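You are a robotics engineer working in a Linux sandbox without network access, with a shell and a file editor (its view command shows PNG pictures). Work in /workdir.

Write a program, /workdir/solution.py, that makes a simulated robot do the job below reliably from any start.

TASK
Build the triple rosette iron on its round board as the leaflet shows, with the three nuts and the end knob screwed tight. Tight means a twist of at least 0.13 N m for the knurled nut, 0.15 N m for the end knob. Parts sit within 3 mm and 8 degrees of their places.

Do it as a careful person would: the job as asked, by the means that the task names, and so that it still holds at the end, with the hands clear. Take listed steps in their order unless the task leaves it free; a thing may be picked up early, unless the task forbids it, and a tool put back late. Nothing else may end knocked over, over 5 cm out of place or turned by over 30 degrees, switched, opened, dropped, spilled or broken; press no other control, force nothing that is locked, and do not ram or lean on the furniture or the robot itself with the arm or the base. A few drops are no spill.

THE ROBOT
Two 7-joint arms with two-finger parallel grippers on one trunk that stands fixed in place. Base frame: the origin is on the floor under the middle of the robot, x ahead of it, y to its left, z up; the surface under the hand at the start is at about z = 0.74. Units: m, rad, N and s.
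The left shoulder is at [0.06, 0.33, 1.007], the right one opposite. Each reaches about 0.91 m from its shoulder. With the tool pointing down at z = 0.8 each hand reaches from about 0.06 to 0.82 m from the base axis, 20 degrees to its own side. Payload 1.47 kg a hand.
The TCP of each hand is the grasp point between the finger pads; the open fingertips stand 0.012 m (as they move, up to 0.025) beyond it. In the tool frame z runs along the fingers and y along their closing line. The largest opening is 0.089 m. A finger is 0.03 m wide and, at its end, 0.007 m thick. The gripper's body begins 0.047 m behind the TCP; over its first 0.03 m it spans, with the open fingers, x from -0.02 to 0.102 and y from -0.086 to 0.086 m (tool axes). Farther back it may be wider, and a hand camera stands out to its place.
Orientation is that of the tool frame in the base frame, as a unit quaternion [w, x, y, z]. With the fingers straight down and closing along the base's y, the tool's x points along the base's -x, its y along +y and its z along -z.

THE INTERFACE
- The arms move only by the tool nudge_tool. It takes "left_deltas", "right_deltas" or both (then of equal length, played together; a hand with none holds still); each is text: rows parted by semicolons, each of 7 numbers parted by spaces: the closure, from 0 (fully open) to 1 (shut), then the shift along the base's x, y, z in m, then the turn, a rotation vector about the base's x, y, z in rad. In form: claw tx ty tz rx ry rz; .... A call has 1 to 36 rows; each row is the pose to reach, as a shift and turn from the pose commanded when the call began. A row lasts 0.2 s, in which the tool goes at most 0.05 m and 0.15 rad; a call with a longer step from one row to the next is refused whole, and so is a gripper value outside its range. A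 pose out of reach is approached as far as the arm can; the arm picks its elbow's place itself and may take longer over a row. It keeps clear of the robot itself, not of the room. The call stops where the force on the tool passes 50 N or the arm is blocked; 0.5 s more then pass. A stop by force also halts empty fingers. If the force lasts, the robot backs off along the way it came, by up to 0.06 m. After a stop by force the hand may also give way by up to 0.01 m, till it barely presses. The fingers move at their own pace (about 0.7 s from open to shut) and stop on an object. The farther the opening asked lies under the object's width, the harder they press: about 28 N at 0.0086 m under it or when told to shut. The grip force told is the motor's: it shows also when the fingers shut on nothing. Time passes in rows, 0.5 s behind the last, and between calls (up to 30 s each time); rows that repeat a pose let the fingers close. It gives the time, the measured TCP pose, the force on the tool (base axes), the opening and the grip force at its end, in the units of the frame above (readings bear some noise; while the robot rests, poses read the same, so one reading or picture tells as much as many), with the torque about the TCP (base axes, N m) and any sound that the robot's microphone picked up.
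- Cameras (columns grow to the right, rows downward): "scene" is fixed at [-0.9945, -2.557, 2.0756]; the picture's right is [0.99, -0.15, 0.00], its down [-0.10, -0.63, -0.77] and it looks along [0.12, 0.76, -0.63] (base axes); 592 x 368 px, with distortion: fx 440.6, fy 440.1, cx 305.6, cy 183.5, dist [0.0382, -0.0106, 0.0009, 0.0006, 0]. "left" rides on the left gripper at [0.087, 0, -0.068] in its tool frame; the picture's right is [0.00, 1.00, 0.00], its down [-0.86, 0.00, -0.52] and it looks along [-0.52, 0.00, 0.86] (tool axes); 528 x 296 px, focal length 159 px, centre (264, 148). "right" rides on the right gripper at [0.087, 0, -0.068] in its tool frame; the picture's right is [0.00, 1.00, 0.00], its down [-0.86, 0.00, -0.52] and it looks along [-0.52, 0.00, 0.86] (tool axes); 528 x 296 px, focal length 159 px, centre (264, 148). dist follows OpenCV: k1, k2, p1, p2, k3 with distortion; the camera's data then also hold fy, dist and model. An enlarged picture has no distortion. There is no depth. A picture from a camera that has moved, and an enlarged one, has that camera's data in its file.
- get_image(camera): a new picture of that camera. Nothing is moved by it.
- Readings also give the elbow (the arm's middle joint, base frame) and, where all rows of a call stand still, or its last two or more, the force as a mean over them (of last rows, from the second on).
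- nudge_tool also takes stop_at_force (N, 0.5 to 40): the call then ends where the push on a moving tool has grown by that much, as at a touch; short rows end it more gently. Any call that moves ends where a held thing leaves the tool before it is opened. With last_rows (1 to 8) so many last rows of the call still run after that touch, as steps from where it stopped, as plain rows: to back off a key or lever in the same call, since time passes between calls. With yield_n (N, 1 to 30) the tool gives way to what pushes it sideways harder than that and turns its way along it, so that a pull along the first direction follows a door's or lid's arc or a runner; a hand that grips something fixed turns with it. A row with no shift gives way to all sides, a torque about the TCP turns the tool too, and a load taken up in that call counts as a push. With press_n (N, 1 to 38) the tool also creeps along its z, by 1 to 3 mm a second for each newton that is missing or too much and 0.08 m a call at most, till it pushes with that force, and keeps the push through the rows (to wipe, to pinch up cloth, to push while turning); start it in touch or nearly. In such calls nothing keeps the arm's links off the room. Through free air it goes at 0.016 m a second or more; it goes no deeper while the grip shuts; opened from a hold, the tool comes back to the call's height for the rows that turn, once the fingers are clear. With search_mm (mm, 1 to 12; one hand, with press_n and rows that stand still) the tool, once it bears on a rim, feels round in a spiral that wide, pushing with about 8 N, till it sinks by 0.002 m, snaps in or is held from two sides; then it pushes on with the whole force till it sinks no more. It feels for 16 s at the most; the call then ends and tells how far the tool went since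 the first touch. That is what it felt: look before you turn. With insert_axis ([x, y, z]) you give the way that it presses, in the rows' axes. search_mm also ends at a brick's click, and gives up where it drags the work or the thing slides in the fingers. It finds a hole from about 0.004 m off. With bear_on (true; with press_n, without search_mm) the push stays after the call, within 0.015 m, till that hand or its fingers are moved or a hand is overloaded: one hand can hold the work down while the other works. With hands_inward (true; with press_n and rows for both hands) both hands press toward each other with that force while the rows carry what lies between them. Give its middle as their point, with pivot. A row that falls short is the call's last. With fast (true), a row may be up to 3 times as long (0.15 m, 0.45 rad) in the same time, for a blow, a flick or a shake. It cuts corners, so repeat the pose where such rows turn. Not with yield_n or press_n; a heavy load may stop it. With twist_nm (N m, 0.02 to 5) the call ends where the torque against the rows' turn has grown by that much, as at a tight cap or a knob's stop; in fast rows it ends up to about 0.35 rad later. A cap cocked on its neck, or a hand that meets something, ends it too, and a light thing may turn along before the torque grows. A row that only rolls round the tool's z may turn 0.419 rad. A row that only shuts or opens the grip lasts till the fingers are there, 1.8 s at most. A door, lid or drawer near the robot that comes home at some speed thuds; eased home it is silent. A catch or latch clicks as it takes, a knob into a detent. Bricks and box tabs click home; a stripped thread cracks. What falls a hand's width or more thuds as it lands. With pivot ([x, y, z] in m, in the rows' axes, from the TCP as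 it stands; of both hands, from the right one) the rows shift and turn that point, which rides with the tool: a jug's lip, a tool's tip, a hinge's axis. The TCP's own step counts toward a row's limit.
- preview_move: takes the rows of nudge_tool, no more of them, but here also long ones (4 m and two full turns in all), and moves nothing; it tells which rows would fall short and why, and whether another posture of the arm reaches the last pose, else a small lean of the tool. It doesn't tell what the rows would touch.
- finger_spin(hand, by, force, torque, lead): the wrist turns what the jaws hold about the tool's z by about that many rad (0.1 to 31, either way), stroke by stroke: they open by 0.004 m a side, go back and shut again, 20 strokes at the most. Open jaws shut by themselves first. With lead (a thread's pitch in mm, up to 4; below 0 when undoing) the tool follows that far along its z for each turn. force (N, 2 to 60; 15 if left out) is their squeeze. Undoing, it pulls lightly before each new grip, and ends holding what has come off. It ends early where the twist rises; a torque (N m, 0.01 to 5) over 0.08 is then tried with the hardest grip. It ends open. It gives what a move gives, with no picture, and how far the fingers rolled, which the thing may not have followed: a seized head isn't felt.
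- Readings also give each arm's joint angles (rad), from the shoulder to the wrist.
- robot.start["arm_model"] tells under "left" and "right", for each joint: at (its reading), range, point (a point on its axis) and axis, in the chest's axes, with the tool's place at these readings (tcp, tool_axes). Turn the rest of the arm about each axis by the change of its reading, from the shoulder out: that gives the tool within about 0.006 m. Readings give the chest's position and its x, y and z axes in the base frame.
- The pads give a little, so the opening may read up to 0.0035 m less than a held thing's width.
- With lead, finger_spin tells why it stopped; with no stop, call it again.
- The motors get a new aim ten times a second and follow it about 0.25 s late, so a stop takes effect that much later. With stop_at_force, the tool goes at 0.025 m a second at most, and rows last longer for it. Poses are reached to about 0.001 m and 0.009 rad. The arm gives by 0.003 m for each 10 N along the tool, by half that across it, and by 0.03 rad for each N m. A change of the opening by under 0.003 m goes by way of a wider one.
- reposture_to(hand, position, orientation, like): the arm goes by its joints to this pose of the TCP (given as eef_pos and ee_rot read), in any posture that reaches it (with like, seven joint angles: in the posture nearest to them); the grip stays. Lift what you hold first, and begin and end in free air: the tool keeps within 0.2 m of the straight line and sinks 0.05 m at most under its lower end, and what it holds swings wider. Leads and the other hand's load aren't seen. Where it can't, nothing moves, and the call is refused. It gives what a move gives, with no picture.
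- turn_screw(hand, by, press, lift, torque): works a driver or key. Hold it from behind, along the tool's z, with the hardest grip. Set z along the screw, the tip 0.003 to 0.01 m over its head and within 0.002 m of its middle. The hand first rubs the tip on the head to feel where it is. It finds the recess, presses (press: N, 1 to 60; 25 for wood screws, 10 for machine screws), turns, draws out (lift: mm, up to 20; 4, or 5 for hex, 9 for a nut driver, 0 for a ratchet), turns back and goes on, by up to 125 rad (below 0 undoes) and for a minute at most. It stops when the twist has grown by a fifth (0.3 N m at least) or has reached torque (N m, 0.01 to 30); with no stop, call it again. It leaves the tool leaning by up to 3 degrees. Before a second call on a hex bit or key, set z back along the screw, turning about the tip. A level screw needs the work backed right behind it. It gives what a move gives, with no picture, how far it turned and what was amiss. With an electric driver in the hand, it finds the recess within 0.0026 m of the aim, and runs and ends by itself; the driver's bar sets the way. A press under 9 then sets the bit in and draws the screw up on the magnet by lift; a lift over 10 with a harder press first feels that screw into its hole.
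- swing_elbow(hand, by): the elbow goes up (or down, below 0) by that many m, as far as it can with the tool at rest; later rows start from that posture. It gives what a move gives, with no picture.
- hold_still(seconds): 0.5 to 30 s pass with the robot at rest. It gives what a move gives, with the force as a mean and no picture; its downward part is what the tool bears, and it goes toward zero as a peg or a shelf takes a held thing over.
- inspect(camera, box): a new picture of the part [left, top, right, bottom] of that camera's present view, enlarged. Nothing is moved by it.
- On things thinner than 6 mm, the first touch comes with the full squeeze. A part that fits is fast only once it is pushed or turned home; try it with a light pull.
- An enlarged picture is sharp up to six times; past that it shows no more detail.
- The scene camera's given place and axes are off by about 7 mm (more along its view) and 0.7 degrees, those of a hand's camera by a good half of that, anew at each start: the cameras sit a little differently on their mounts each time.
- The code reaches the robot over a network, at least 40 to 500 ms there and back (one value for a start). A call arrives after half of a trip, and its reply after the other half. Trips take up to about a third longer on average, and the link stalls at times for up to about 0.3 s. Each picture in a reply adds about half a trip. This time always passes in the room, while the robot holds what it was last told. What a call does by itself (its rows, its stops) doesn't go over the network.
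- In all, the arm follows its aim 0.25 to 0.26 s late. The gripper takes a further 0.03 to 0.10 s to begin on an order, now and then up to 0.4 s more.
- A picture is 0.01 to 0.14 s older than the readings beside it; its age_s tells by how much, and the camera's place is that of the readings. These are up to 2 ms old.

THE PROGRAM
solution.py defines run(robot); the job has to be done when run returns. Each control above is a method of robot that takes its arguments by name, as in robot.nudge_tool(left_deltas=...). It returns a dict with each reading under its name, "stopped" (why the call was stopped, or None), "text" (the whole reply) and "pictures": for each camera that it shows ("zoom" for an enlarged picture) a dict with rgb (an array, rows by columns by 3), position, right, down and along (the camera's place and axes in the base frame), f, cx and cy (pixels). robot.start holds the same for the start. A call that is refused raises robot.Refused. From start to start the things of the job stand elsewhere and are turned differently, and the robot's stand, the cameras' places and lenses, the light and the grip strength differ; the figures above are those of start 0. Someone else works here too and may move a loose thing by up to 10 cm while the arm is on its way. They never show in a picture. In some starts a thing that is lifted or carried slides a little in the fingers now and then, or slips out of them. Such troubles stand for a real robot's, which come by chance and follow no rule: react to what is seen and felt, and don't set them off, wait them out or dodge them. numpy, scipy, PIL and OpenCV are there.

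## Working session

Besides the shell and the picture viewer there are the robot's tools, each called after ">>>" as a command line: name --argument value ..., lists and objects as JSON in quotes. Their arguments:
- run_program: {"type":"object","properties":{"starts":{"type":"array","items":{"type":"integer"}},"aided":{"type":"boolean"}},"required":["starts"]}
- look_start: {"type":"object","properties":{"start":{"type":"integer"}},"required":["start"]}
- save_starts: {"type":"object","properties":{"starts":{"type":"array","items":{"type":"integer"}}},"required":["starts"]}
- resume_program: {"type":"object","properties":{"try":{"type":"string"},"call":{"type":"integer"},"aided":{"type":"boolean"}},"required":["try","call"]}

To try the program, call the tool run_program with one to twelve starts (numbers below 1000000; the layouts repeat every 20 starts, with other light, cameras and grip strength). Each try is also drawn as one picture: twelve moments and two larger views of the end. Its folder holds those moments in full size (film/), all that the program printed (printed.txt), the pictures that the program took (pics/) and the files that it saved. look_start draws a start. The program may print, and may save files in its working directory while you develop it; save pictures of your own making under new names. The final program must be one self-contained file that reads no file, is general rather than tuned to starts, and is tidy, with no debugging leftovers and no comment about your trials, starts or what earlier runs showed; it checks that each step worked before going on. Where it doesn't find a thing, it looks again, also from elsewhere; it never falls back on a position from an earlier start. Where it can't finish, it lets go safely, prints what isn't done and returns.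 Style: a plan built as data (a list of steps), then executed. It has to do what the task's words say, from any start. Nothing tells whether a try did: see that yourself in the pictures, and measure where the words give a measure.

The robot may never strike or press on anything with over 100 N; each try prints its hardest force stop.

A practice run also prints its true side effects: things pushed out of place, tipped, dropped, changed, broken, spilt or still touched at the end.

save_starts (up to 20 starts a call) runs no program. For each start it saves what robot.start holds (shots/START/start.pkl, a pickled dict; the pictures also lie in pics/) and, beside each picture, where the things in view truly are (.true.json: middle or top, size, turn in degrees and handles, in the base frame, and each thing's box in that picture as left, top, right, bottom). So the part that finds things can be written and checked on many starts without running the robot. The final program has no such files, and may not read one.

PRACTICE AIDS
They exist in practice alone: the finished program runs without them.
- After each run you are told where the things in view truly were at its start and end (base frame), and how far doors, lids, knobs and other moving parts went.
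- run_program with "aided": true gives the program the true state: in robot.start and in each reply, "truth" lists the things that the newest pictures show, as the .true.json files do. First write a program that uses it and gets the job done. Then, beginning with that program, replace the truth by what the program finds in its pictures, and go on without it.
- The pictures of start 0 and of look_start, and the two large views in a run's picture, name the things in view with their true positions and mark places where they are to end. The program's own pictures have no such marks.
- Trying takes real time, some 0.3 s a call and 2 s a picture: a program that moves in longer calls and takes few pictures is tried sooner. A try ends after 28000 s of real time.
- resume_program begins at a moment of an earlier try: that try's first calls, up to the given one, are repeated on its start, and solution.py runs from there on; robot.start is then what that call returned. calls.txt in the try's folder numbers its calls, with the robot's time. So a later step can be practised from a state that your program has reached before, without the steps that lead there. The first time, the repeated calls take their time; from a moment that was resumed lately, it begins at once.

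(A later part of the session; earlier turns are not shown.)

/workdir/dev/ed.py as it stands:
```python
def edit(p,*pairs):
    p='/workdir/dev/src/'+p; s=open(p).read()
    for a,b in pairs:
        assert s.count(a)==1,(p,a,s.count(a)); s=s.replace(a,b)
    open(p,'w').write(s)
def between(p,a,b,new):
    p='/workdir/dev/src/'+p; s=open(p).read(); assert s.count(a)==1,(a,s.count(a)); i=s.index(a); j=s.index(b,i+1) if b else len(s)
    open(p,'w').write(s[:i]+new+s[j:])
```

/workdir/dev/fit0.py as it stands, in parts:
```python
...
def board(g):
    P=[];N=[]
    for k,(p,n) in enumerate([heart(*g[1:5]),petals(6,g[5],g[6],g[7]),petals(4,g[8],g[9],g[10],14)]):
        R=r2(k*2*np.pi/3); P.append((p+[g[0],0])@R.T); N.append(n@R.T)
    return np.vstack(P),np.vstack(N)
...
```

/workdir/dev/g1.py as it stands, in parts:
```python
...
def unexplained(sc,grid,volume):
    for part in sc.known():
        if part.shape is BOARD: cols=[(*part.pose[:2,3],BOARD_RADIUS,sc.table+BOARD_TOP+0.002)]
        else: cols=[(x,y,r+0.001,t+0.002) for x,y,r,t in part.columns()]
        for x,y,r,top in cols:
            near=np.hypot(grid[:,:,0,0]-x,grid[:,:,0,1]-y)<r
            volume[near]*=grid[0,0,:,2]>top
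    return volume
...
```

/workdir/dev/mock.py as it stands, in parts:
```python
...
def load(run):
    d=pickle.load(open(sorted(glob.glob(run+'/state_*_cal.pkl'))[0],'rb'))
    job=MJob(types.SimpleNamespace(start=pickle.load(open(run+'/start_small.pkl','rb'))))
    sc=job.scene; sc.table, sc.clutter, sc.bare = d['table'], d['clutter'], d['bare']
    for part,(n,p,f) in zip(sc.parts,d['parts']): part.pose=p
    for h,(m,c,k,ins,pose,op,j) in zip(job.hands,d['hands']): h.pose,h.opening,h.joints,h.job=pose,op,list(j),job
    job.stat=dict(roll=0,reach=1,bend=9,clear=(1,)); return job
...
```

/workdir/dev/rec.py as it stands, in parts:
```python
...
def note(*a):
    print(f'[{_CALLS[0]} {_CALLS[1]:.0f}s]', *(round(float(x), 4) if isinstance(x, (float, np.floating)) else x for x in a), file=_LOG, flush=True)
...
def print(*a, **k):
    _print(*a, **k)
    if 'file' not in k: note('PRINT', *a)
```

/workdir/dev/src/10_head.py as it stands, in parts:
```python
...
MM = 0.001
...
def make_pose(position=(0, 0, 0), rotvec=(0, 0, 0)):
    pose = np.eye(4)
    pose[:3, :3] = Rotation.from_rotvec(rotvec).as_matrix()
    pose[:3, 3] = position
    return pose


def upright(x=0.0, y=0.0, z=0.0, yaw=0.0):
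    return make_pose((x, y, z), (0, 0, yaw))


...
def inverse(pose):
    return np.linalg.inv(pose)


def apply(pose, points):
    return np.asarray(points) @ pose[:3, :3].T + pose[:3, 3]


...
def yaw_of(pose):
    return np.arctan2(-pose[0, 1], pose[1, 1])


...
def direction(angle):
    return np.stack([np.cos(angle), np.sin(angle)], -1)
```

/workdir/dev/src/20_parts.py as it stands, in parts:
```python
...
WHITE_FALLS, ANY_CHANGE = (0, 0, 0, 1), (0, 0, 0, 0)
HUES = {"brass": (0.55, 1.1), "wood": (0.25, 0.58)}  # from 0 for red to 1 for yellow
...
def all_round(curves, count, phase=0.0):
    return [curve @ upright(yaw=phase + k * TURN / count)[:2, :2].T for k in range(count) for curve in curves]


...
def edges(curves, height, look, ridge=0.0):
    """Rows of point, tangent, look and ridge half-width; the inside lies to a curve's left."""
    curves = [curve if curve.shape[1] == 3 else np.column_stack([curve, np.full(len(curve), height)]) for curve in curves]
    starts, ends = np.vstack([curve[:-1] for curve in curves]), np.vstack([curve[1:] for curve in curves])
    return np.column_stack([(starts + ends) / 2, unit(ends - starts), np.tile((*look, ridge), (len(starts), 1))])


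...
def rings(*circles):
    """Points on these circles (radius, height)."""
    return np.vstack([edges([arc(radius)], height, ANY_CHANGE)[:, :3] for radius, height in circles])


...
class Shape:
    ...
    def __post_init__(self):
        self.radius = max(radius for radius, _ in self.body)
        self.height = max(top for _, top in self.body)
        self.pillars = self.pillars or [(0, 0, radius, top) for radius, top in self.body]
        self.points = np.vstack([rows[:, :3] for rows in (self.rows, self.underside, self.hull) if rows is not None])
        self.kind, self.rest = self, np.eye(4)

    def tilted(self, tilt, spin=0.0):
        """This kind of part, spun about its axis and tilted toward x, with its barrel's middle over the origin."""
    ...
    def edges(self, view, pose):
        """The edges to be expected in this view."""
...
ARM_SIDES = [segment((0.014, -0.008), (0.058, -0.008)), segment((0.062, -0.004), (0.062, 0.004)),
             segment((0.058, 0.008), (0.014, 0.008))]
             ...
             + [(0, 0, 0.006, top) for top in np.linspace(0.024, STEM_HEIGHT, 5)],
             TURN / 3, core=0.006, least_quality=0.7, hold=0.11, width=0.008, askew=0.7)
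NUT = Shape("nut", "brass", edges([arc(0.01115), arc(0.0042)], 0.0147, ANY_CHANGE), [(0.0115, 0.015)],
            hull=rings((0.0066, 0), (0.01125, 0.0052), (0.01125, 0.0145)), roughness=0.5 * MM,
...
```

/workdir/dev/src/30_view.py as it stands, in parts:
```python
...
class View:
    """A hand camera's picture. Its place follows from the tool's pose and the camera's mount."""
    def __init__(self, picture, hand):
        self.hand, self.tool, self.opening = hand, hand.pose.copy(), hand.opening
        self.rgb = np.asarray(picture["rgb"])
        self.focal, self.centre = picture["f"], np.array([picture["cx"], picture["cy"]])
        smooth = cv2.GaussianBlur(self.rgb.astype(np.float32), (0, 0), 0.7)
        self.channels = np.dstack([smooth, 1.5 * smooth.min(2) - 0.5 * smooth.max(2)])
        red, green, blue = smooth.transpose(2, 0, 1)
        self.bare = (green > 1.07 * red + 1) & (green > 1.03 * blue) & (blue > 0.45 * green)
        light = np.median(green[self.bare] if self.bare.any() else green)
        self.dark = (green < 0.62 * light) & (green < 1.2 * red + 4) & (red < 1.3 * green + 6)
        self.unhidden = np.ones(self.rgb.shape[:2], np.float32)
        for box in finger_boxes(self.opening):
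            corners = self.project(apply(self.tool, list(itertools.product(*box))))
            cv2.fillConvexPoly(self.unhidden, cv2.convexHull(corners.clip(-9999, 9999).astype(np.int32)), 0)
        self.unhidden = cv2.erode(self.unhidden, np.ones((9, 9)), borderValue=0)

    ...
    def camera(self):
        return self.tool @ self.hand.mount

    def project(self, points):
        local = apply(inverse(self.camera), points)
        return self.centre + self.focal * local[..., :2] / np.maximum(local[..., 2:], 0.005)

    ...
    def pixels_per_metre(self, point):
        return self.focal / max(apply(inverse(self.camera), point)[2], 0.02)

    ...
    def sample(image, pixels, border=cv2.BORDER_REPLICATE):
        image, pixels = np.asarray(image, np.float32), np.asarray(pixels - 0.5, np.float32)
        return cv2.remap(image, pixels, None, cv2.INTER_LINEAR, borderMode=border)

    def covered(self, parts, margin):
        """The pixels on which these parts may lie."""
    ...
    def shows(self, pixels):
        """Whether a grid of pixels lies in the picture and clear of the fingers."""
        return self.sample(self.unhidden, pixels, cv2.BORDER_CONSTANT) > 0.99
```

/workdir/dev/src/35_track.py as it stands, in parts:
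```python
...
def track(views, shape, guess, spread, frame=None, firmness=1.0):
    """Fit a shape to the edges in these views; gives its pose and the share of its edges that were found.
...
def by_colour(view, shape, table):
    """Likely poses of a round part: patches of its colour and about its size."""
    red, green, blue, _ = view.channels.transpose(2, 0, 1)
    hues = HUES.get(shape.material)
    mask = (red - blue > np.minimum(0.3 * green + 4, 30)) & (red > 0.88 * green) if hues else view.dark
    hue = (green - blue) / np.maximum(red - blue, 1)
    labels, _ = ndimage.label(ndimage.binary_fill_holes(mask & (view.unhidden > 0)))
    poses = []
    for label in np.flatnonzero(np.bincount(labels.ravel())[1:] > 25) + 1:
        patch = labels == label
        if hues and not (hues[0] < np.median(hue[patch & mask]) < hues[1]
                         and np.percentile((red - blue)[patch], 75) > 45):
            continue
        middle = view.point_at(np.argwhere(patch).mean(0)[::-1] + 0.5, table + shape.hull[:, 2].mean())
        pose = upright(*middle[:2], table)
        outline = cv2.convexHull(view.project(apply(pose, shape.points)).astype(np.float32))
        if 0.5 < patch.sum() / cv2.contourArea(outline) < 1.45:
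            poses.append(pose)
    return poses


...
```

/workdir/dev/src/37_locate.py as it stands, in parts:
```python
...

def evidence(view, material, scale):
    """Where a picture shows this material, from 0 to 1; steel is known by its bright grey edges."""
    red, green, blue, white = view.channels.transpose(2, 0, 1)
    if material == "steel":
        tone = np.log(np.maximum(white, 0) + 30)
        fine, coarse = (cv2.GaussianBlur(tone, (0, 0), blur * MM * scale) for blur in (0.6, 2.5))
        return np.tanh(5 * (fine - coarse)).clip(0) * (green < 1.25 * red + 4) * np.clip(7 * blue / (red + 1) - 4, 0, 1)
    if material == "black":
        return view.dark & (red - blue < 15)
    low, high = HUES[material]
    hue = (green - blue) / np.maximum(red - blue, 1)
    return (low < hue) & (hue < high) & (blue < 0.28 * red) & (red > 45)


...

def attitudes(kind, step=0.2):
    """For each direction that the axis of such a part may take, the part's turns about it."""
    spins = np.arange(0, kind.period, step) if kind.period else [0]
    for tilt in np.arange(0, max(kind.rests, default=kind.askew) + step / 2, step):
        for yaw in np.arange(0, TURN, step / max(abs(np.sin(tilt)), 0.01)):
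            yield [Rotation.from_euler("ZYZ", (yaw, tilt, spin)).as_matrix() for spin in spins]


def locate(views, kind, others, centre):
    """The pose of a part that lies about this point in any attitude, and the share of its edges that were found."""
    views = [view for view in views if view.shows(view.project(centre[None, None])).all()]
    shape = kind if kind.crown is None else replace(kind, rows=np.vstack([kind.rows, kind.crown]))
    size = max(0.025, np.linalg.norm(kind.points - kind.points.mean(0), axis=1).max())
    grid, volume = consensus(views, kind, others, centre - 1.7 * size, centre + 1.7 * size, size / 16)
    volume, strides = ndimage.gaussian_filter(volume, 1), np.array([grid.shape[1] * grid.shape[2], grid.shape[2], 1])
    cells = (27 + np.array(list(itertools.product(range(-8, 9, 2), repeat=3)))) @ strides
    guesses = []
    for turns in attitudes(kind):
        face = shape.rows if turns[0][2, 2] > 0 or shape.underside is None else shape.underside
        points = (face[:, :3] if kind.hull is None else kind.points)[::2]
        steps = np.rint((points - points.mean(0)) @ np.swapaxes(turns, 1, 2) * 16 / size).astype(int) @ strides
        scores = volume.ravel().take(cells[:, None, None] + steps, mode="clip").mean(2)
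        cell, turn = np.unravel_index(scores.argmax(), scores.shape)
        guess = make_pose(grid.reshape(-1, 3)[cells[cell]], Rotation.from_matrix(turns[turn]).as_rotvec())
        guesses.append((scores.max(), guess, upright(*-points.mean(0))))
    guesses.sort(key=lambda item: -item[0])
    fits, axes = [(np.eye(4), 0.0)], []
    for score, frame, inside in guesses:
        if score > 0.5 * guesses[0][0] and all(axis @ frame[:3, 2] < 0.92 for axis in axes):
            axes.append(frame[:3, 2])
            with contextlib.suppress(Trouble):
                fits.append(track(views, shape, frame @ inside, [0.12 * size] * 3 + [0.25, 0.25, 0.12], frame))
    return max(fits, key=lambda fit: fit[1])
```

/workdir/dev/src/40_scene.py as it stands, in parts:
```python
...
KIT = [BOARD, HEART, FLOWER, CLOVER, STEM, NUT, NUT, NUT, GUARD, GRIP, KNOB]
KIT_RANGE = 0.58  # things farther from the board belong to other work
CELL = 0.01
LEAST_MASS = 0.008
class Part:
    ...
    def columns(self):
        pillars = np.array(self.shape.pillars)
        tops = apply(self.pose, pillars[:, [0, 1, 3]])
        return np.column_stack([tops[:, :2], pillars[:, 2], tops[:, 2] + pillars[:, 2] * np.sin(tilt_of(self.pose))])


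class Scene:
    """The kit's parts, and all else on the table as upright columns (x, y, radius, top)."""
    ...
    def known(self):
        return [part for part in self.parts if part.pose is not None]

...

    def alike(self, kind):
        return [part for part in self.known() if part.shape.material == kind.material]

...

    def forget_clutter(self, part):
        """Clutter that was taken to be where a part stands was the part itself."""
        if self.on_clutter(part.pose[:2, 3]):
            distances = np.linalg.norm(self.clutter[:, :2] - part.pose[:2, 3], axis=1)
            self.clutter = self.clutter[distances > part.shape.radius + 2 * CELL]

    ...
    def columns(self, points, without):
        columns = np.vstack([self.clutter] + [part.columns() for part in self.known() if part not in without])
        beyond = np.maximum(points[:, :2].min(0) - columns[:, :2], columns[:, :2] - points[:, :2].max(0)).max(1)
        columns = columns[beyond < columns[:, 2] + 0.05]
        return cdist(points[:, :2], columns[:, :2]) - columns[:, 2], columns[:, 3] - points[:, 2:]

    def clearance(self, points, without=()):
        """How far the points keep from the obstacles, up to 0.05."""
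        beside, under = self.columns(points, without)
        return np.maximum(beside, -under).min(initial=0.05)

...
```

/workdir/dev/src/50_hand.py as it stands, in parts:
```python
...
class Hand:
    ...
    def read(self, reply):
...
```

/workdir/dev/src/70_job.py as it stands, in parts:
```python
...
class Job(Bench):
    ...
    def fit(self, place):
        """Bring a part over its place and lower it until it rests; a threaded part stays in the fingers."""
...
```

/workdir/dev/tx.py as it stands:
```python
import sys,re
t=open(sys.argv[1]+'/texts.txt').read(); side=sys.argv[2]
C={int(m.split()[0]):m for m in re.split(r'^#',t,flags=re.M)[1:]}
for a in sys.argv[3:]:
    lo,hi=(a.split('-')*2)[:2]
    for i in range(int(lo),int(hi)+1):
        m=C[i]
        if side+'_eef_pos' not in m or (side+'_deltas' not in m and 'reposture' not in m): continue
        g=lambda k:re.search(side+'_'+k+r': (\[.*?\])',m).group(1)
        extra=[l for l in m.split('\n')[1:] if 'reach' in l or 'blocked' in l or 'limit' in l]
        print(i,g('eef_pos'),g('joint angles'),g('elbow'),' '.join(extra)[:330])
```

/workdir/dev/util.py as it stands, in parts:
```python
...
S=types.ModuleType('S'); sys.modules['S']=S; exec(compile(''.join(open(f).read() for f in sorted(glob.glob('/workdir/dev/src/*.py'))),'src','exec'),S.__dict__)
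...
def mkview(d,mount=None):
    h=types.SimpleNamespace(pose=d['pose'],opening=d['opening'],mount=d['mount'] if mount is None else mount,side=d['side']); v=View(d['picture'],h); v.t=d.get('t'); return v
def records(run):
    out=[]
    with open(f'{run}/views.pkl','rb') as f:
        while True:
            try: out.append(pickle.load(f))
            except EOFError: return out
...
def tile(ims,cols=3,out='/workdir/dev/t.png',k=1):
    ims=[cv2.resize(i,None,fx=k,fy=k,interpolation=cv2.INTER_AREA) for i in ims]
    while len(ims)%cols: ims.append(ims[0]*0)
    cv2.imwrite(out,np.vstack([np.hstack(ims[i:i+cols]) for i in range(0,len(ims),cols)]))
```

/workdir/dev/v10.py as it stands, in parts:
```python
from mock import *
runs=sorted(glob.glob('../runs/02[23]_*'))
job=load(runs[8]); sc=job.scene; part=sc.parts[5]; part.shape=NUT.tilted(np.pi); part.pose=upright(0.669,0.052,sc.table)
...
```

```bash
cd /workdir/dev; python tx.py ../runs/033_start312 right 515-552 | cut -c1-200; python tx.py ../runs/033_start318 right 466-490 | cut -c1-200;  sed -n '/^#277 /,/^#280 /p' ../runs/033_start318/texts.txt | grep -v "^right_\|chest" | cut -c1-420
cat > v11.py <<'E'
from util import *
R=records('../runs/'+sys.argv[1]); ims=[]
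for i in map(int,sys.argv[3:]):
    v=mkview(R[i]); im=v.rgb[...,::-1].copy(); cv2.putText(im,str(i),(3,14),0,.5,(255,0,255),2); ims.append(im)
    if sys.argv[2]!='-': ims.append(np.dstack([255*evidence(v,sys.argv[2],v.focal/(v.camera[2,3]-.74))]*3).astype(np.uint8))
tile(ims,4 if sys.argv[2]!='-' else 3,k=0.75 if sys.argv[2]!='-' else 1)
E
python v11.py 033_start318 brass 163 164 165 171 172 173 177 178
```

```text
515 [0.5099, -0.0832, 0.9243] [-2.131, -0.213, 2.599, 1.939, 0.126, 1.023, -0.061] [0.1392, -0.256, 1.2854] 
516 [0.5366, -0.0214, 0.982] [-2.124, -0.363, 2.606, 1.583, 0.19, 1.246, -0.15] [0.1612, -0.2196, 1.2645] 
517 [0.5366, -0.0215, 0.982] [-2.124, -0.363, 2.606, 1.583, 0.19, 1.244, -0.15] [0.1591, -0.2226, 1.265] 
519 [0.5366, -0.0215, 0.9821] [-2.124, -0.363, 2.606, 1.583, 0.19, 1.244, -0.15] [0.1591, -0.2226, 1.265] 
520 [0.5448, -0.0152, 1.0205] [-1.981, -0.108, 2.539, 1.894, 0.065, 0.815, -0.002] [0.1182, -0.2711, 1.2926] 
521 [0.5448, -0.0151, 1.0204] [-1.981, -0.108, 2.539, 1.894, 0.065, 0.815, -0.002] [0.1182, -0.2711, 1.2926] 
523 [0.545, -0.0233, 1.0204] [-1.868, -0.279, 2.463, 1.67, -0.168, 1.122, 1.26] [0.1263, -0.2259, 1.2774] 
525 [0.5384, -0.0134, 1.0199] [-2.161, -0.246, 2.562, 1.682, 0.501, 1.168, -1.393] [0.146, -0.2491, 1.2793] 
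527 [0.2797, -0.4788, 1.1002] [-2.616, 0.99, 2.557, 2.222, -0.49, 1.794, -1.515] [-0.1161, -0.466, 1.2024] 
538 [0.5182, -0.1702, 1.0703] [-2.058, 0.073, 2.271, 1.847, 0.293, 1.286, -1.433] [0.1011, -0.3398, 1.3046] 
541 [0.5212, -0.34, 1.0693] [-2.21, 0.068, 2.051, 1.81, 0.288, 1.426, -1.778] [0.1006, -0.3545, 1.2983] 
544 [0.5206, -0.5091, 1.0709] [-2.738, -0.379, 1.972, 1.491, 0.602, 1.744, -2.321] [0.1937, -0.3246, 1.2738] 
547 [0.5219, -0.603, 1.0694] [-3.065, -0.862, 1.63, 1.129, 1.075, 2.122, -2.618] [0.2891, -0.3643, 1.1961] right hand out of reach, approached as far as the arm can: row 3 (row 3: joint 1 at its end (
549 [0.5217, -0.6029, 1.0699] [-3.061, -0.86, 1.628, 1.131, 1.073, 2.121, -2.62] [0.2885, -0.3654, 1.1976] 
551 [0.4793, -0.3322, 1.0999] [-1.986, -0.915, 1.047, 1.77, 1.042, 2.108, -2.382] [0.1906, -0.1521, 1.2053] 
552 [0.4803, -0.33, 1.1003] [-0.009, -0.192, 0.009, 1.864, 0.0, 1.47, -0.003] [0.057, -0.3298, 1.3041] 
471 [0.5287, -0.1978, 0.8215] [1.464, 1.667, -1.78, 2.039, 1.562, 1.803, -1.087] [0.1418, -0.0433, 0.9918] 
472 [0.5287, -0.1979, 0.8217] [1.464, 1.667, -1.78, 2.039, 1.562, 1.803, -1.087] [0.1418, -0.0433, 0.9918] 
474 [0.525, -0.2018, 0.7917] [1.489, 1.689, -1.714, 2.072, 1.607, 1.754, -1.093] [0.1353, -0.0435, 0.9789] 
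476 [0.5247, -0.2037, 0.7909] [1.494, 1.693, -1.71, 2.084, 1.614, 1.747, -1.107] [0.1357, -0.0439, 0.9804] 
477 [0.5255, -0.2011, 0.7921] [1.487, 1.686, -1.712, 2.068, 1.606, 1.752, -1.093] [0.1349, -0.0445, 0.9835] 
478 [0.5244, -0.2022, 0.7912] [1.489, 1.703, -1.719, 2.075, 1.618, 1.766, -1.094] [0.1359, -0.0453, 0.9751] 
479 [0.5258, -0.2021, 0.7925] [1.484, 1.702, -1.721, 2.068, 1.614, 1.766, -1.094] [0.1394, -0.044, 0.978] 
480 [0.5256, -0.2012, 0.7924] [1.494, 1.707, -1.721, 2.073, 1.616, 1.758, -1.087] [0.1353, -0.0435, 0.9734] 
481 [0.5248, -0.2015, 0.7706] [1.497, 1.714, -1.67, 2.077, 1.649, 1.73, -1.096] [0.1375, -0.0434, 0.969] 
482 [0.5248, -0.2014, 0.7706] [1.497, 1.714, -1.67, 2.077, 1.649, 1.73, -1.096] [0.1375, -0.0434, 0.969] 
485 [0.5203, -0.2181, 0.8713] [0.913, 0.175, -0.693, 2.169, 0.152, 0.841, -0.401] [0.1422, -0.2796, 1.2882] 
487 [0.5209, -0.2147, 0.9592] [0.922, 0.033, -0.686, 2.035, 0.028, 1.08, -0.307] [0.1157, -0.3107, 1.2972] 
488 [0.5263, -0.2174, 0.9874] [0.85, -0.248, -0.583, 2.316, -0.241, 0.696, 0.218] [0.0648, -0.3708, 1.3022] 
489 [0.5263, -0.2174, 0.9873] [0.85, -0.248, -0.583, 2.316, -0.241, 0.696, 0.218] [0.0648, -0.3708, 1.3022] 
#277 nudge_tool {'right_deltas': '..000 0.03216; 0.84814 0.01541 -0.00420 0.09769 -0.00000 0.00000 0.04824'} 
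 t: 666.9
left_eef_pos: [0.2812, 0.4819, 1.0992]
left_ee_rot: [0.001, -0.707, 0.707, 0.001]
left_ft_force: [-0.3, -0.8, 0.2]
left_torque: [0.04, 0.0, 0.02]
left_width: 0.0181
left_grip_force: 0.1
left_joint angles: [0.812, -1.157, -0.641, 2.192, -0.63, 1.943, -1.311]
left_elbow: [-0.0907, 0.5335, 1.1665]
right joints allow a turn about the tool's z of: [3.84, -2.793]
#278 nudge_tool {'left_deltas': '..00000 0.00000; 0.79753 0.00000 0.00000 0.00000 0.00000 0.00000 0.00000'} 
 t: 668.2
left_eef_pos: [0.2812, 0.4819, 1.0992]
left_ee_rot: [0.001, -0.707, 0.707, 0.001]
left_ft_force: [0.1, 0.2, -0.5]
left_mean force: [-0.01, -0.03, 0.4]
left_torque: [0.03, -0.02, 0.0]
left_width: 0.0181
left_grip_force: 0.2
left_joint angles: [0.812, -1.157, -0.641, 2.192, -0.63, 1.943, -1.311]
left_elbow: [-0.0907, 0.5335, 1.1665]
left joints allow a turn about the tool's z of: [2.618, -5.76]
stopped in row 1 (right hand): the held thing left the tool; the commanded pose is now the measured one
#279 nudge_tool {'left_deltas': '..00000 0.00000; 0.79753 0.00000 0.00000 0.00000 0.00000 0.00000 0.00000'} 
 t: 670.1
left_eef_pos: [0.2812, 0.4819, 1.0992]
left_ee_rot: [0.001, -0.707, 0.707, 0.001]
left_ft_force: [-0.3, -0.5, -0.4]
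left_mean force: [-0.04, -0.28, -0.17]
left_torque: [0.03, 0.0, -0.01]
left_width: 0.0181
left_grip_force: 0.1
left_joint angles: [0.812, -1.157, -0.641, 2.192, -0.63, 1.943, -1.311]
left_elbow: [-0.0907, 0.5335, 1.1665]
left joints allow a turn about the tool's z of: [2.618, -5.76]
#280 nudge_tool {'right_deltas': '..00000 0.00000; 0.84814 0.00000 0.00000 0.09197 0.00000 0.00000 0.00000'} 
```

View /workdir/dev/t.png

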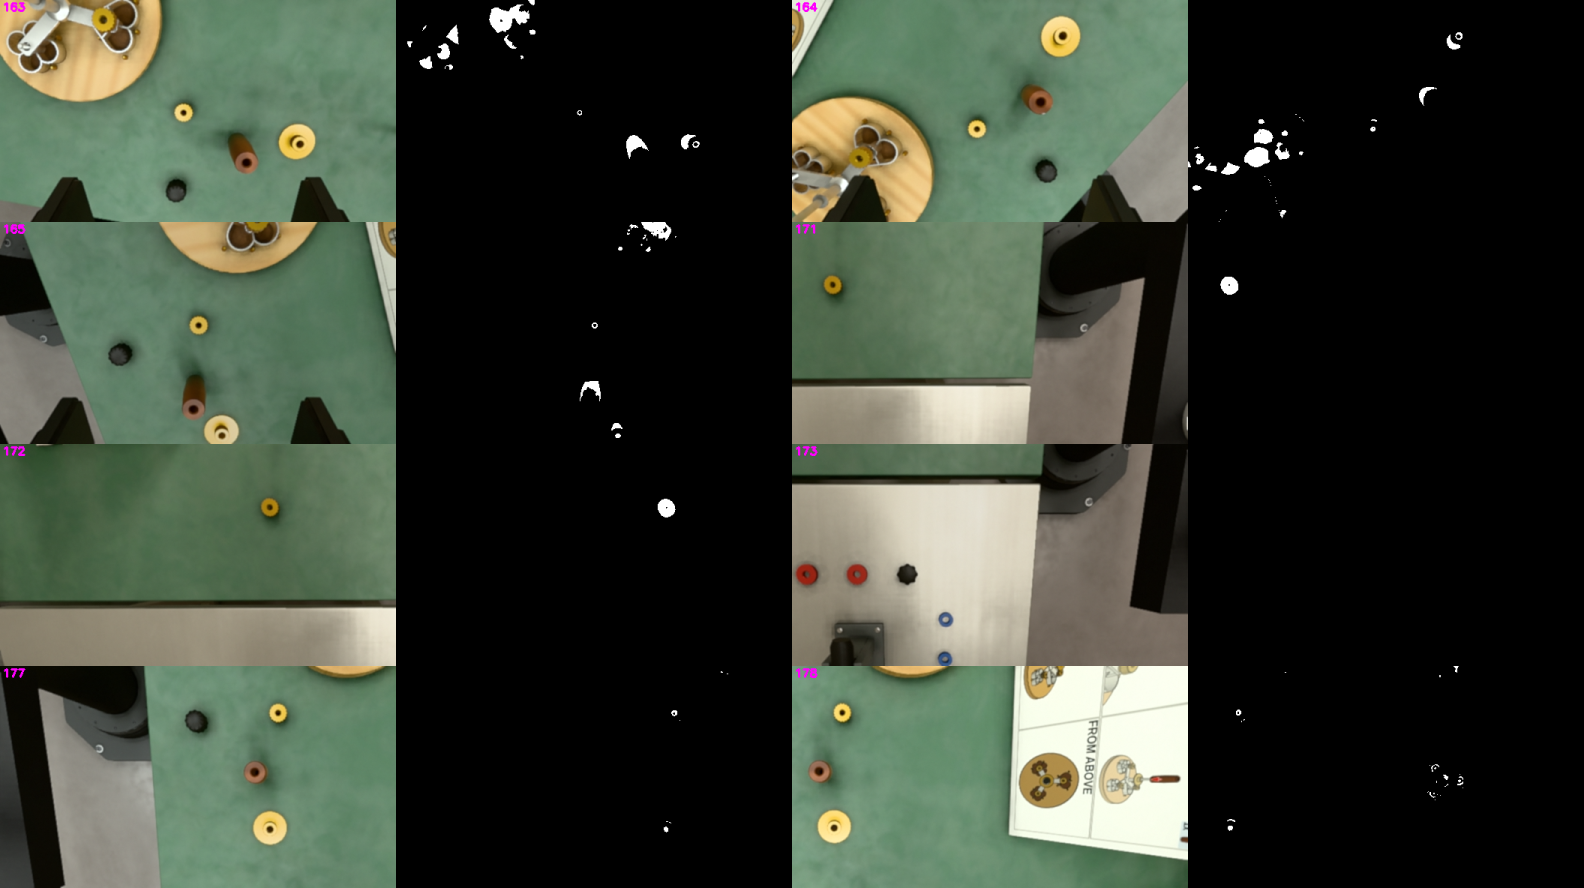

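```bash
cd /workdir/dev; cat > c2.py <<'E'
"""colour statistics per class"""
from util import *
out=[]
for run in sorted(glob.glob('../runs/03[13]_*')):
    st=sorted(glob.glob(run+'/state_*_next3.pkl'))
    if not st: continue
    d=pickle.load(open(st[0],'rb')); P=d['parts']; R=records(run); board=P[0][1]
    for i,r in enumerate(R[:60]):
        if r['held']: continue
        v=mkview(r,d['hands'][r['side']=='right'][0])
        def take(cls,pts):
            px=v.project(pts)[None]; ok=v.shows(px)&(apply(inverse(v.camera),pts)[:,2]>0.05)
            if ok.mean()>0.8: out.append((run[-3:],r['side'],i,cls,np.median(v.sample(v.channels,px)[ok],0)[:3]))
        if v.bare.any(): out.append((run[-3:],r['side'],i,'table',np.median(v.channels[v.bare],0)[:3]))
        for n,p,f in P:
            if n=='nut': take('nut',apply(p,rings((0.008,0.0147))))
            if n=='heat guard': take('guard',apply(p,rings((0.019,0.0025))))
            if n=='wooden grip':
                take('gtop',apply(p,rings((0.009,0.08))))
                u=v.camera[:2,3]-p[:2,3]
                if np.linalg.norm(u)>0.06:
                    for z,c in ((0.015,'glow'),(0.05,'gside')): take(c,apply(p,[(*0.013*direction(a+np.arctan2(u[1],u[0])-yaw_of(p)),z) for a in np.linspace(-.6,.6,9)]))
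        take('board',apply(board,rings((0.093,0.021),(0.012,0.021))))
pickle.dump(out,open('col.pkl','wb'))
E
timeout 560 python c2.py; cat > c3.py <<'E'
import pickle,numpy as np,collections
np.set_printoptions(suppress=True,precision=2,linewidth=200)
O=pickle.load(open('col.pkl','rb')); B=collections.defaultdict(list)
hue=lambda c:(c[1]-c[2])/max(c[0]-c[2],1)
for run,side,i,cls,c in O:
    if cls=='board' and c[0]>c[1]: B[run,side].append(hue(c))
print({k:np.percentile(v,[5,50,95]).round(2).tolist() for k,v in B.items()})
for cl in ('board','nut','guard','gtop','gside','glow'):
    X=np.array([(hue(c),hue(c)-np.median(B[run,side]),c[2]/c[0],c[1]/c[0],c[0]) for run,side,i,cls,c in O if cls==cl and c[0]>c[1]*.9 and c[0]-c[2]>15])
    print(cl,len(X),'(hue, rel, b/r, g/r, r)'); print(np.percentile(X,[1,5,25,50,75,95,99],axis=0).T)
E
python c3.py
```

```text
{('200', 'left'): [0.57, 0.6, 0.66], ('200', 'right'): [0.56, 0.56, 0.57], ('201', 'right'): [0.56, 0.56, 0.57], ('201', 'left'): [0.55, 0.55, 0.55], ('202', 'right'): [0.5, 0.57, 0.64], ('203', 'left'): [0.55, 0.56, 0.58], ('204', 'left'): [0.56, 0.57, 0.58], ('204', 'right'): [0.52, 0.52, 0.52], ('205', 'right'): [0.61, 0.62, 0.62], ('205', 'left'): [0.6, 0.62, 0.63], ('207', 'right'): [0.72, 0.72, 0.72], ('207', 'left'): [0.57, 0.58, 0.6], ('208', 'right'): [0.54, 0.55, 0.56], ('208', 'left'): [0.53, 0.54, 0.56], ('211', 'left'): [0.51, 0.51, 0.51], ('211', 'right'): [0.56, 0.65, 0.72], ('217', 'right'): [0.56, 0.59, 0.68], ('312', 'left'): [0.58, 0.58, 0.95], ('312', 'right'): [0.53, 0.55, 0.69], ('313', 'right'): [0.55, 0.56, 0.56], ('313', 'left'): [0.57, 0.57, 0.59], ('314', 'right'): [0.56, 0.58, 0.58], ('314', 'left'): [0.59, 0.6, 0.6], ('315', 'right'): [0.57, 0.58, 0.69], ('315', 'left'): [0.55, 0.56, 0.57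], ('316', 'right'): [0.54, 0.55, 0.59], ('316', 'left'): [0.54, 0.55, 0.57], ('317', 'right'): [0.52, 0.53, 0.54], ('317', 'left'): [0.53, 0.53, 0.55], ('318', 'right'): [0.62, 0.63, 0.64], ('318', 'left'): [0.56, 0.57, 0.58], ('319', 'right'): [0.56, 0.57, 0.58], ('319', 'left'): [0.59, 0.6, 0.6]}
board 166 (hue, rel, b/r, g/r, r)
[[  0.51   0.53   0.56   0.57   0.6    0.66   0.81]
 [ -0.07  -0.03  -0.01   0.     0.01   0.06   0.24]
 [  0.44   0.47   0.5    0.53   0.55   0.58   0.75]
 [  0.74   0.76   0.78   0.8    0.82   0.85   0.95]
 [144.42 202.07 221.57 234.41 246.34 254.7  254.74]]
nut 223 (hue, rel, b/r, g/r, r)
[[  0.62   0.64   0.68   0.72   0.74   0.83   0.93]
 [   nan    nan    nan    nan    nan    nan    nan]
 [  0.02   0.06   0.17   0.35   0.5    0.63   0.67]
 [  0.73   0.74   0.77   0.81   0.85   0.92   0.97]
 [123.14 141.47 216.46 241.07 253.01 254.7  254.79]]
guard 53 (hue, rel, b/r, g/r, r)
[[  0.64   0.64   0.66   0.71   0.73   0.78   0.83]
 [   nan    nan    nan    nan    nan    nan    nan]
 [  0.09   0.13   0.24   0.4    0.51   0.62   0.65]
 [  0.75   0.76   0.79   0.81   0.86   0.89   0.91]
 [152.53 180.7  231.08 245.25 251.95 254.75 254.78]]
gtop 53 (hue, rel, b/r, g/r, r)
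[[  0.26   0.28   0.3    0.31   0.32   0.35   0.38]
 [   nan    nan    nan    nan    nan    nan    nan]
 [  0.3    0.37   0.49   0.52   0.54   0.58   0.59]
 [  0.55   0.57   0.65   0.67   0.69   0.71   0.71]
 [140.05 145.29 157.97 168.09 180.78 204.63 210.57]]
gside 55 (hue, rel, b/r, g/r, r)
[[  0.47   0.48   0.51   0.52   0.55   0.58   0.59]
 [   nan    nan    nan    nan    nan    nan    nan]
 [  0.04   0.05   0.07   0.09   0.18   0.23   0.26]
 [  0.5    0.52   0.54   0.57   0.62   0.68   0.69]
 [ 64.15  70.04  75.37  80.23  90.03  98.32 105.01]]
glow 64 (hue, rel, b/r, g/r, r)
[[ 0.55  0.6   0.69  0.8   0.94  1.22  1.27]
 [  nan   nan   nan   nan   nan   nan   nan]
 [ 0.02  0.03  0.08  0.19  0.35  0.58  0.61]
 [ 0.56  0.61  0.72  0.84  0.96  1.1   1.11]
 [34.46 36.   40.6  45.86 54.12 65.22 72.44]]
numpy/_core/fromnumeric.py:3860: RuntimeWarning: Mean of empty slice.
  return _methods._mean(a, axis=axis, dtype=dtype,
numpy/_core/_methods.py:144: RuntimeWarning: invalid value encountered in scalar divide
  ret = ret.dtype.type(ret / rcount)
```

```bash
cd /workdir/dev; python - <<'E'
from ed import *
between('37_locate.py','def evidence(','def attitudes(','''def evidence(view, material, scale, board):
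    """Where a picture shows this material, from 0 to 1. Steel is known by its bright grey edges."""
    red, green, blue, white = view.channels.transpose(2, 0, 1)
    if material == "steel":
        tone = np.log(np.maximum(white, 0) + 30)
        fine, coarse = (cv2.GaussianBlur(tone, (0, 0), blur * MM * scale) for blur in (0.6, 2.5))
        return np.tanh(5 * (fine - coarse)).clip(0) * (green < 1.25 * red + 4) * np.clip(7 * blue / (red + 1) - 4, 0, 1)
    if material == "black":
        return view.dark & (red - blue < 15)
    on_board = view.warm & (view.covered([board], 0.004) > 0)
    yellower = view.hue - np.median(view.hue[on_board]) if on_board.any() else view.hue
    if material == "brass":
        return view.warm & (green > 0.72 * red) & (red > 70) & (~on_board | (yellower > 0.07))
    return view.warm & (green < 0.72 * red) & (~on_board | (yellower < -0.1) | (blue < 0.28 * red))


def consensus(views, kind, scene, low, high, pitch):
    """A grid of points, and how far the views agree that this kind's material is there and is not yet explained."""
    grid = np.stack(np.meshgrid(*(np.arange(a, b, pitch) for a, b in zip(low, high)), indexing="ij"), -1)
    alike = [part for part in scene.known() if part.shape.material == kind.material]
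    total = count = 0
    for view in views:
        scale = view.focal / (view.camera[2, 3] - scene.table)
        image = evidence(view, kind.material, scale, scene.board) * (1 - view.covered(alike, 0.002))
        pixels = view.project(grid.reshape(len(grid), -1, 3))
        shown = view.shows(pixels)
        total += shown * view.sample(cv2.GaussianBlur(image, (0, 0), 0.4 * pitch * scale), pixels)
        count += shown
    heights = grid[..., 2] - scene.surface(grid[:, :, :1, :2])
    return grid, (total / np.maximum(count, 2)).reshape(heights.shape) ** 2 * (heights > -0.002) * np.exp(-5 * heights)


''')
between('37_locate.py','def locate(',None,'''def locate(views, kind, scene, centre):
    """The pose of a part that lies about this point in any attitude, and its quality: the share of its edges
    that were found, or less if it would float or lie within another thing."""
    views = [view for view in views if view.shows(view.project(centre[None, None])).all()]
    if not views:
        return np.eye(4), 0.0
    shape = kind if kind.crown is None else replace(kind, rows=np.vstack([kind.rows, kind.crown]))
    size = max(0.025, kind.size)
    grid, volume = consensus(views, kind, scene, centre - 1.7 * size, centre + 1.7 * size, size / 16)
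    volume, strides = ndimage.gaussian_filter(volume, 1), np.array([grid.shape[1] * grid.shape[2], grid.shape[2], 1])
    cells = (27 + np.array(list(itertools.product(range(-8, 9, 2), repeat=3)))) @ strides
    guesses = []
    for turns in attitudes(kind):
        face = shape.rows if turns[0][2, 2] > 0 else shape.underside
        points = (face[:, :3] if kind.hull is None else kind.points)[::2]
        steps = np.rint((points - points.mean(0)) @ np.swapaxes(turns, 1, 2) * 16 / size).astype(int) @ strides
        scores = volume.ravel().take(cells[:, None, None] + steps, mode="clip").mean(2)
        cell, turn = np.unravel_index(scores.argmax(), scores.shape)
        guess = make_pose(grid.reshape(-1, 3)[cells[cell]], Rotation.from_matrix(turns[turn]).as_rotvec())
        guesses.append((scores.max(), guess, upright(*-points.mean(0))))
    guesses.sort(key=lambda item: -item[0])
    fits, axes = [(np.eye(4), 0.0)], []
    for score, frame, inside in guesses:
        if score > 0.5 * guesses[0][0] and all(axis @ frame[:3, 2] < 0.92 for axis in axes):
            axes.append(frame[:3, 2])
            with contextlib.suppress(Trouble):
                pose, quality = track(views, shape, frame @ inside, [0.12 * size] * 3 + [0.25, 0.25, 0.12], frame)
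                points = apply(pose, kind.points)
                gap = min(scene.clearance(points), points[:, 2].min() - scene.table)
                fits.append((pose, quality - 50 * max(0, abs(gap) - 0.002)))
    return max(fits, key=lambda fit: fit[1])
''')
edit('30_view.py',('''        light = np.median(''','''        self.warm = (red - blue > np.minimum(0.3 * green + 4, 30)) & (red > 0.88 * green)
        self.hue = (green - blue) / np.maximum(red - blue, 1)
        light = np.median('''))
edit('35_track.py',('''    red, green, blue, _ = view.channels.transpose(2, 0, 1)
    hues = HUES.get(shape.material)
    mask = (red - blue > np.minimum(0.3 * green + 4, 30)) & (red > 0.88 * green) if hues else view.dark
    hue = (green - blue) / np.maximum(red - blue, 1)
''','''    red, _, blue, _ = view.channels.transpose(2, 0, 1)
    hues = HUES.get(shape.material)
    mask = view.warm if hues else view.dark
'''),("np.median(hue[patch & mask])","np.median(view.hue[patch & mask])"))
edit('20_parts.py',('''        self.kind, self.rest = self, np.eye(4)
''','''        self.size = np.linalg.norm(self.points - self.points.mean(0), axis=1).max()
        self.kind, self.rest = self, np.eye(4)
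'''),('''hold=0.11, width=0.008, askew=0.7)''','''hold=0.11, width=0.008,
             askew=0.7, underside=edges(all_round(ARM_SIDES, 3), 0, ANY_CHANGE), barrel=(0.1, 0.12))'''))
between('40_scene.py','    def alike(','    def forget_clutter','''    def surface(self, places):
        """The height of the table or of the kit's parts at these places."""
        heights = np.full(places.shape[:-1], self.table)
        for x, y, radius, top in np.vstack([part.columns() for part in self.known()]):
            heights = np.maximum(heights, top * (np.linalg.norm(places - (x, y), axis=-1) < radius))
        return heights

    def on_clutter(self, places):
        return KDTree(self.clutter[:, :2]).query(places)[0] < CELL

    def traces(self, views, kind, low, high):
        """The points between these bounds at which the views show most of this kind's material that is unexplained."""
        grid, volume = consensus(views, kind, self, low, high, 4 * MM)
        places = grid[:, :, 0, :2]
        volume[KDTree(self.bare).query(places)[0] > 0.06] = 0
        volume[np.linalg.norm(places - self.board.pose[:2, 3], axis=2) > KIT_RANGE] = 0
        volume[self.on_clutter(places)] *= 0.2
        mass = ndimage.gaussian_filter(volume, 0.5 * kind.size / (4 * MM), mode="constant")
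        for _ in range(4):
            point = grid[np.unravel_index(mass.argmax(), mass.shape)]
            note("trace", point, mass.max())
            if mass.max() > LEAST_MASS * (1 if kind.hull is None else 5):
                yield point
            mass[np.linalg.norm(places - point[:2], axis=2) < kind.radius + 0.02] = 0

    def identify(self, part, views, centre, share):
        """See whether a lost part lies about this point, with that share of its usual quality, and note how it lies."""
        kind = part.shape.kind
        pose, quality = locate(views, kind, self, centre)
        note("locate", views[0].index, kind.name, quality, round(np.arccos(pose[2, 2]), 2), pose[:3, 3], centre)
        if quality < share * kind.least_quality:
            return False
        yaw, tilt, spin = Rotation.from_matrix(pose[:3, :3]).as_euler("ZYZ")
        tilt = next((rest for rest in (0, *kind.rests) if abs(rest - tilt) * kind.radius < 1.5 * MM), tilt)
        pivot = upright(z=kind.points[:, 2].mean())
        pose = upright(*(pose @ pivot)[:3, 3], yaw) @ make_pose(rotvec=(0, tilt, 0)) @ upright(yaw=spin) @ inverse(pivot)
        part.shape = kind if tilt < kind.askew else kind.tilted(tilt, spin)
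        part.pose = pose @ inverse(part.shape.rest)
        if abs(part.pose[2, 3] - self.table) < 0.003 and tilt == part.shape.tilt:
            part.pose[2, 3] = self.table
        return True

''')
E
cat > g6.py <<'E'
"""replay the searches of an aided m6 run offline"""
from util import *
import re,time
LOG=[]
S.note=lambda *a: LOG.append(a)
View.index=0
TN={'nut':'knurl','end knob':'end k','stem':'three'}
KINDS={k.name:k for k in KIT}
def searches(pattern):
    out=[]
    for run in sorted(glob.glob('/workdir/runs/'+pattern)):
        cur=None; L=[l for l in open(run+'/log.txt') if l[0]=='[']; T=open(run+'/texts.txt').read()
        insp=[int(n) for n in re.findall(r'^#(\d+) inspect',T,flags=re.M)]
        for l in L:
            n,r=re.match(r'\[(\d+) \d+s\] (.*)',l).groups(); n=int(n)
            vec=lambda: np.array(re.search(r'\[(.*?)\]',r)[1].split(),float)
            if r.startswith('measure'): at=vec(); last=at
            if r.startswith('grasp'): first=None
            if r.startswith('measure') and first is None: first=at
            if r.startswith('LOST') or r.startswith('set aside'): last=vec()
            m=re.search('the (.*) is not where',r.split(': ')[-1])
            if m and m[1]!='board':
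                i=sum(c<=n for c in insp); cur=dict(run=run,call=n,name=m[1],wide=i,close=[],last=last,first=first); out.append(cur)
            if r.startswith('locate') and cur and int(r.split()[1])!=cur['wide']: cur['close'].append(int(r.split()[1]))
            if r.startswith('found again') or r.startswith('GAVEUP'): cur=None
    return out
_R={}
def setup(c):
    if c['run'] not in _R: _R.clear(); _R[c['run']]=records(c['run'])
    R=_R[c['run']]; st=sorted(glob.glob(c['run']+'/state_*.pkl')); before=[s for s in st if int(s.split('state_')[1][:4])<=c['call']]
    d=pickle.load(open((before or st)[-1 if before else 0],'rb')); sc=Scene(d['table']); sc.clutter,sc.bare=d['clutter'],d['bare']
    for part,(n,p,f) in zip(sc.parts,d['parts']): part.pose,part.seat=p,f
    kind=KINDS[c['name']]; cand=[p for p in sc.parts if p.shape is kind and p.pose is not None and (p.seat is None or not before)]
    part=min(cand,key=lambda p:np.linalg.norm(p.pose[:3,3]-c['first'])); part.pose=part.seat=None; part.last_place=c['last']
    ts={tuple(t['centre']):t for r in R[c['wide']:c['wide']+3]+[R[i] for i in c['close']] for t in r['truth'] or [] if t['name'][:5]==TN.get(kind.name,kind.name[:5])}
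    ts=[t for t in ts.values() if not any(p.shape is kind and np.linalg.norm(p.pose[:2,3]-t['centre'][:2])<0.008 for p in sc.known())]
    return R,sc,part,ts[0] if ts else None
if __name__=='__main__':
  for k,c in enumerate(searches(sys.argv[1])):
    if len(sys.argv)>2 and str(k) not in sys.argv[2:] and c['name'][:3] not in sys.argv[2:]: continue
    R,sc,part,t=setup(c); kind=part.shape; V=[mkview(r) for r in R[c['wide']:c['wide']+3]]; last=part.last_place[:2]; out=[]; t0=time.time()
    tc=np.array(t['centre']) if t else np.zeros(3)
    for centre in sc.traces(V,kind,(*last-0.2,sc.table),(*last+0.2,sc.table+0.2)):
        mass=LOG[-1][2]; ok=sc.identify(part,V,centre,0.7)
        s=f"[d{1000*np.linalg.norm((centre-tc)[:2]):.0f} m{mass:.3f} q{LOG[-1][3]:.2f} t{np.degrees(LOG[-1][4]):.0f} {'Y' if ok else 'n'}"; done=False
        if ok:
            cen=apply(part.pose,part.shape.points.mean(0)); part.pose=None
            for i in c['close']:
                W=[mkview(r) for r in R[i:i+3]]
                if all(w.shows(w.project(cen[None,None])).all() for w in W) and W[0].pixels_per_metre(cen)>1500:
                    done=sc.identify(part,W,cen,0.85); s+=f" -> q{LOG[-1][3]:.2f} t{np.degrees(LOG[-1][4]):.0f} {'Y' if done else 'n'}"
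                    if done: s+=f" {(1000*(apply(part.pose@part.shape.rest,(0,0,kind.height/2))-tc)).round(1)}"
                    part.pose=None; break
        out.append(s+']')
        if done and not os.environ.get('ALL'): break
    print(k,c['run'][-3:],c['call'],c['name'],t and t['tilt'],*out,f'{time.time()-t0:.0f}s',flush=True)
E
(timeout 570 python g6.py '033*' hea woo ste > g1a.txt 2>&1 &); timeout 570 python g6.py '033*' nut; cat g1a.txt
```

```text
3 312 304 nut 8 [d2 m0.416 q0.95 t11 Y -> q0.87 t11 Y [ 0.7 -0.6  0.6]] 38s
4 312 356 nut 0 [d0 m0.415 q0.85 t5 Y -> q0.90 t2 Y [ 0.  -0.3  0.2]] 38s
5 312 409 nut 0 [d1 m0.446 q0.92 t11 Y -> q0.93 t3 Y [-0.2 -0.4  0.3]] 32s
20 316 205 nut 13 [d4 m0.440 q0.92 t15 Y -> q0.76 t11 Y [-0.6 -0.4  0.3]] 34s
21 316 253 nut 90 1s
22 316 349 nut 90 [d549 m0.456 q0.77 t20 Y -> q0.93 t179 Y [-90.1 540.5 757.3]] 38s
29 317 267 nut 0 [d160 m0.606 q0.53 t81 Y] [d212 m0.580 q0.19 t125 n] [d99 m0.467 q0.42 t107 n] [d140 m0.392 q0.00 t0 n] 44s
30 317 320 nut 0 [d4 m0.431 q0.83 t9 Y -> q0.78 t2 Y [ 0.2 -0.6  0.7]] 37s
36 318 277 nut 0 [d1 m0.586 q0.93 t9 Y -> q0.92 t2 Y [-0.3 -0.4  0.6]] 36s
37 318 332 nut 90 [d15 m0.099 q0.64 t160 Y -> q0.92 t90 Y [0.3 0.3 0.3]] 26s
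38 318 400 nut 90 [d1 m0.511 q0.76 t98 Y -> q0.87 t90 Y [0.5 0.4 0.2]] 39s
39 318 485 nut 0 [d361 m0.576 q0.92 t8 Y] [d313 m0.050 q0.00 t0 n] [d438 m0.049 q0.50 t90 Y] [d472 m0.048 q0.35 t104 n] 69s
44 319 235 nut 180 [d4 m0.381 q0.83 t166 Y -> q0.95 t179 Y [0.5 0.6 0.6]] 33s
45 319 289 nut 0 [d107 m0.506 q0.14 t107 n] [d205 m0.468 q0.34 t93 n] [d136 m0.430 q0.00 t88 n] [d166 m0.416 q0.05 t141 n] 53s
46 319 347 nut 0 [d0 m0.484 q0.89 t8 Y -> q0.92 t3 Y [-0.2  0.4  0.1]] 37s
0 312 115 heart mould 0 [d2 m0.081 q0.90 t1 Y -> q0.81 t1 Y [-0.   3.6  0.1]] 39s
2 312 246 stem 17 [d32 m0.021 q0.98 t16 Y -> q0.93 t17 Y [-12.1   0.6   2.9]] 8s
6 312 462 heat guard 34 [d4 m0.323 q0.90 t33 Y -> q0.91 t33 Y [0.3 0.3 0.3]] 51s
7 312 517 wooden grip 0 [d2 m0.178 q0.94 t1 Y] [d33 m0.095 q0.39 t60 n] [d35 m0.070 q0.26 t89 n] [d35 m0.060 q0.94 t1 Y] 41s
8 313 65 heart mould 0 [d3 m0.076 q0.90 t1 Y -> q0.84 t0 Y [2.8 0.7 0.1]] 43s
9 313 86 heart mould 0 [d3 m0.077 q0.88 t1 Y -> q0.82 t0 Y [3.3 0.6 0.1]] 36s
11 313 209 stem 0 [d14 m0.013 q0.95 t0 Y] [d170 m0.012 q0.13 t41 n] 6s
14 314 186 stem 0 [d13 m0.012 q0.92 t1 Y] [d170 m0.011 q0.16 t61 n] 6s
15 315 66 heart mould 27 [d7 m0.043 q0.82 t26 Y -> q0.81 t28 Y [2.8 1.2 1.6]] 46s
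17 315 192 stem 108 [d152 m0.011 q0.22 t43 n] [d61 m0.010 q0.29 t33 n] 5s
18 316 54 heart mould 0 [d3 m0.075 q0.89 t0 Y -> q0.82 t1 Y [3.2 0.2 0.2]] 40s
19 316 155 stem 15 [d32 m0.020 q0.98 t14 Y -> q0.93 t15 Y [-10.9  -4.2   2. ]] 7s
23 316 454 heat guard 25 [d5 m0.436 q0.94 t25 Y -> q0.91 t23 Y [-0.1 -0.3  0.4]] 57s
24 316 503 wooden grip 0 [d4 m0.151 q0.97 t1 Y -> q0.89 t0 Y [0.2 0.2 0.2]] 23s
25 317 66 heart mould 0 [d3 m0.090 q0.90 t1 Y -> q0.84 t1 Y [ 2.9 -0.1  0.2]] 38s
28 317 217 stem 0 [d12 m0.023 q0.99 t1 Y -> q0.97 t1 Y [-11.5   3.3   0.9]] 6s
31 317 376 heat guard 0 [d5 m0.534 q0.95 t2 Y -> q0.87 t0 Y [-0.4 -0.2  0.2]] 56s
32 318 63 heart mould 0 [d5 m0.094 q0.90 t1 Y -> q0.80 t1 Y [ 1.4 -3.4  0.1]] 40s
```

```bash
cd /workdir/dev; tail -n +19 g1a.txt; cat > v12.py <<'E'
from g6 import *
C=searches(sys.argv[1]); ims=[]
for k in map(int,sys.argv[2:]):
    c=C[k]; R,sc,part,t=setup(c)
    for r in R[c['wide']:c['wide']+3]:
        v=mkview(r); im=v.rgb[...,::-1].copy(); cv2.putText(im,str(k),(3,14),0,.5,(255,0,255),2); ims.append(im)
        ims.append(np.dstack([255*evidence(v,part.shape.material,v.focal/(v.camera[2,3]-.74),sc.board)]*3).astype(np.uint8))
        ob=v.warm&(v.covered([sc.board],0.004)>0); print(k,ob.sum(),np.percentile(v.hue[ob],[5,25,50,75,95]) if ob.any() else '')
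tile(ims,6,k=0.55)
E
python v12.py '033*' 29 45 17 11
```

```text
35 318 225 stem 0 [d30 m0.011 q0.91 t2 Y -> q0.93 t1 Y [-2.1 11.7  1.2]] 7s
29 30064 [0.494 0.522 0.535 0.548 0.624]
29 30755 [0.5   0.525 0.538 0.552 0.635]
29 31649 [0.503 0.524 0.538 0.553 0.636]
45 28556 [0.517 0.557 0.572 0.589 0.67 ]
45 30276 [0.529 0.563 0.577 0.592 0.688]
45 31273 [0.524 0.556 0.569 0.585 0.674]
17 19143 [0.468 0.565 0.584 0.603 0.659]
17 18220 [0.482 0.563 0.581 0.594 0.651]
17 20381 [0.482 0.565 0.581 0.594 0.632]
11 17619 [0.474 0.543 0.56  0.573 0.636]
11 17557 [0.483 0.545 0.562 0.576 0.637]
11 17884 [0.465 0.54  0.557 0.572 0.621]
```

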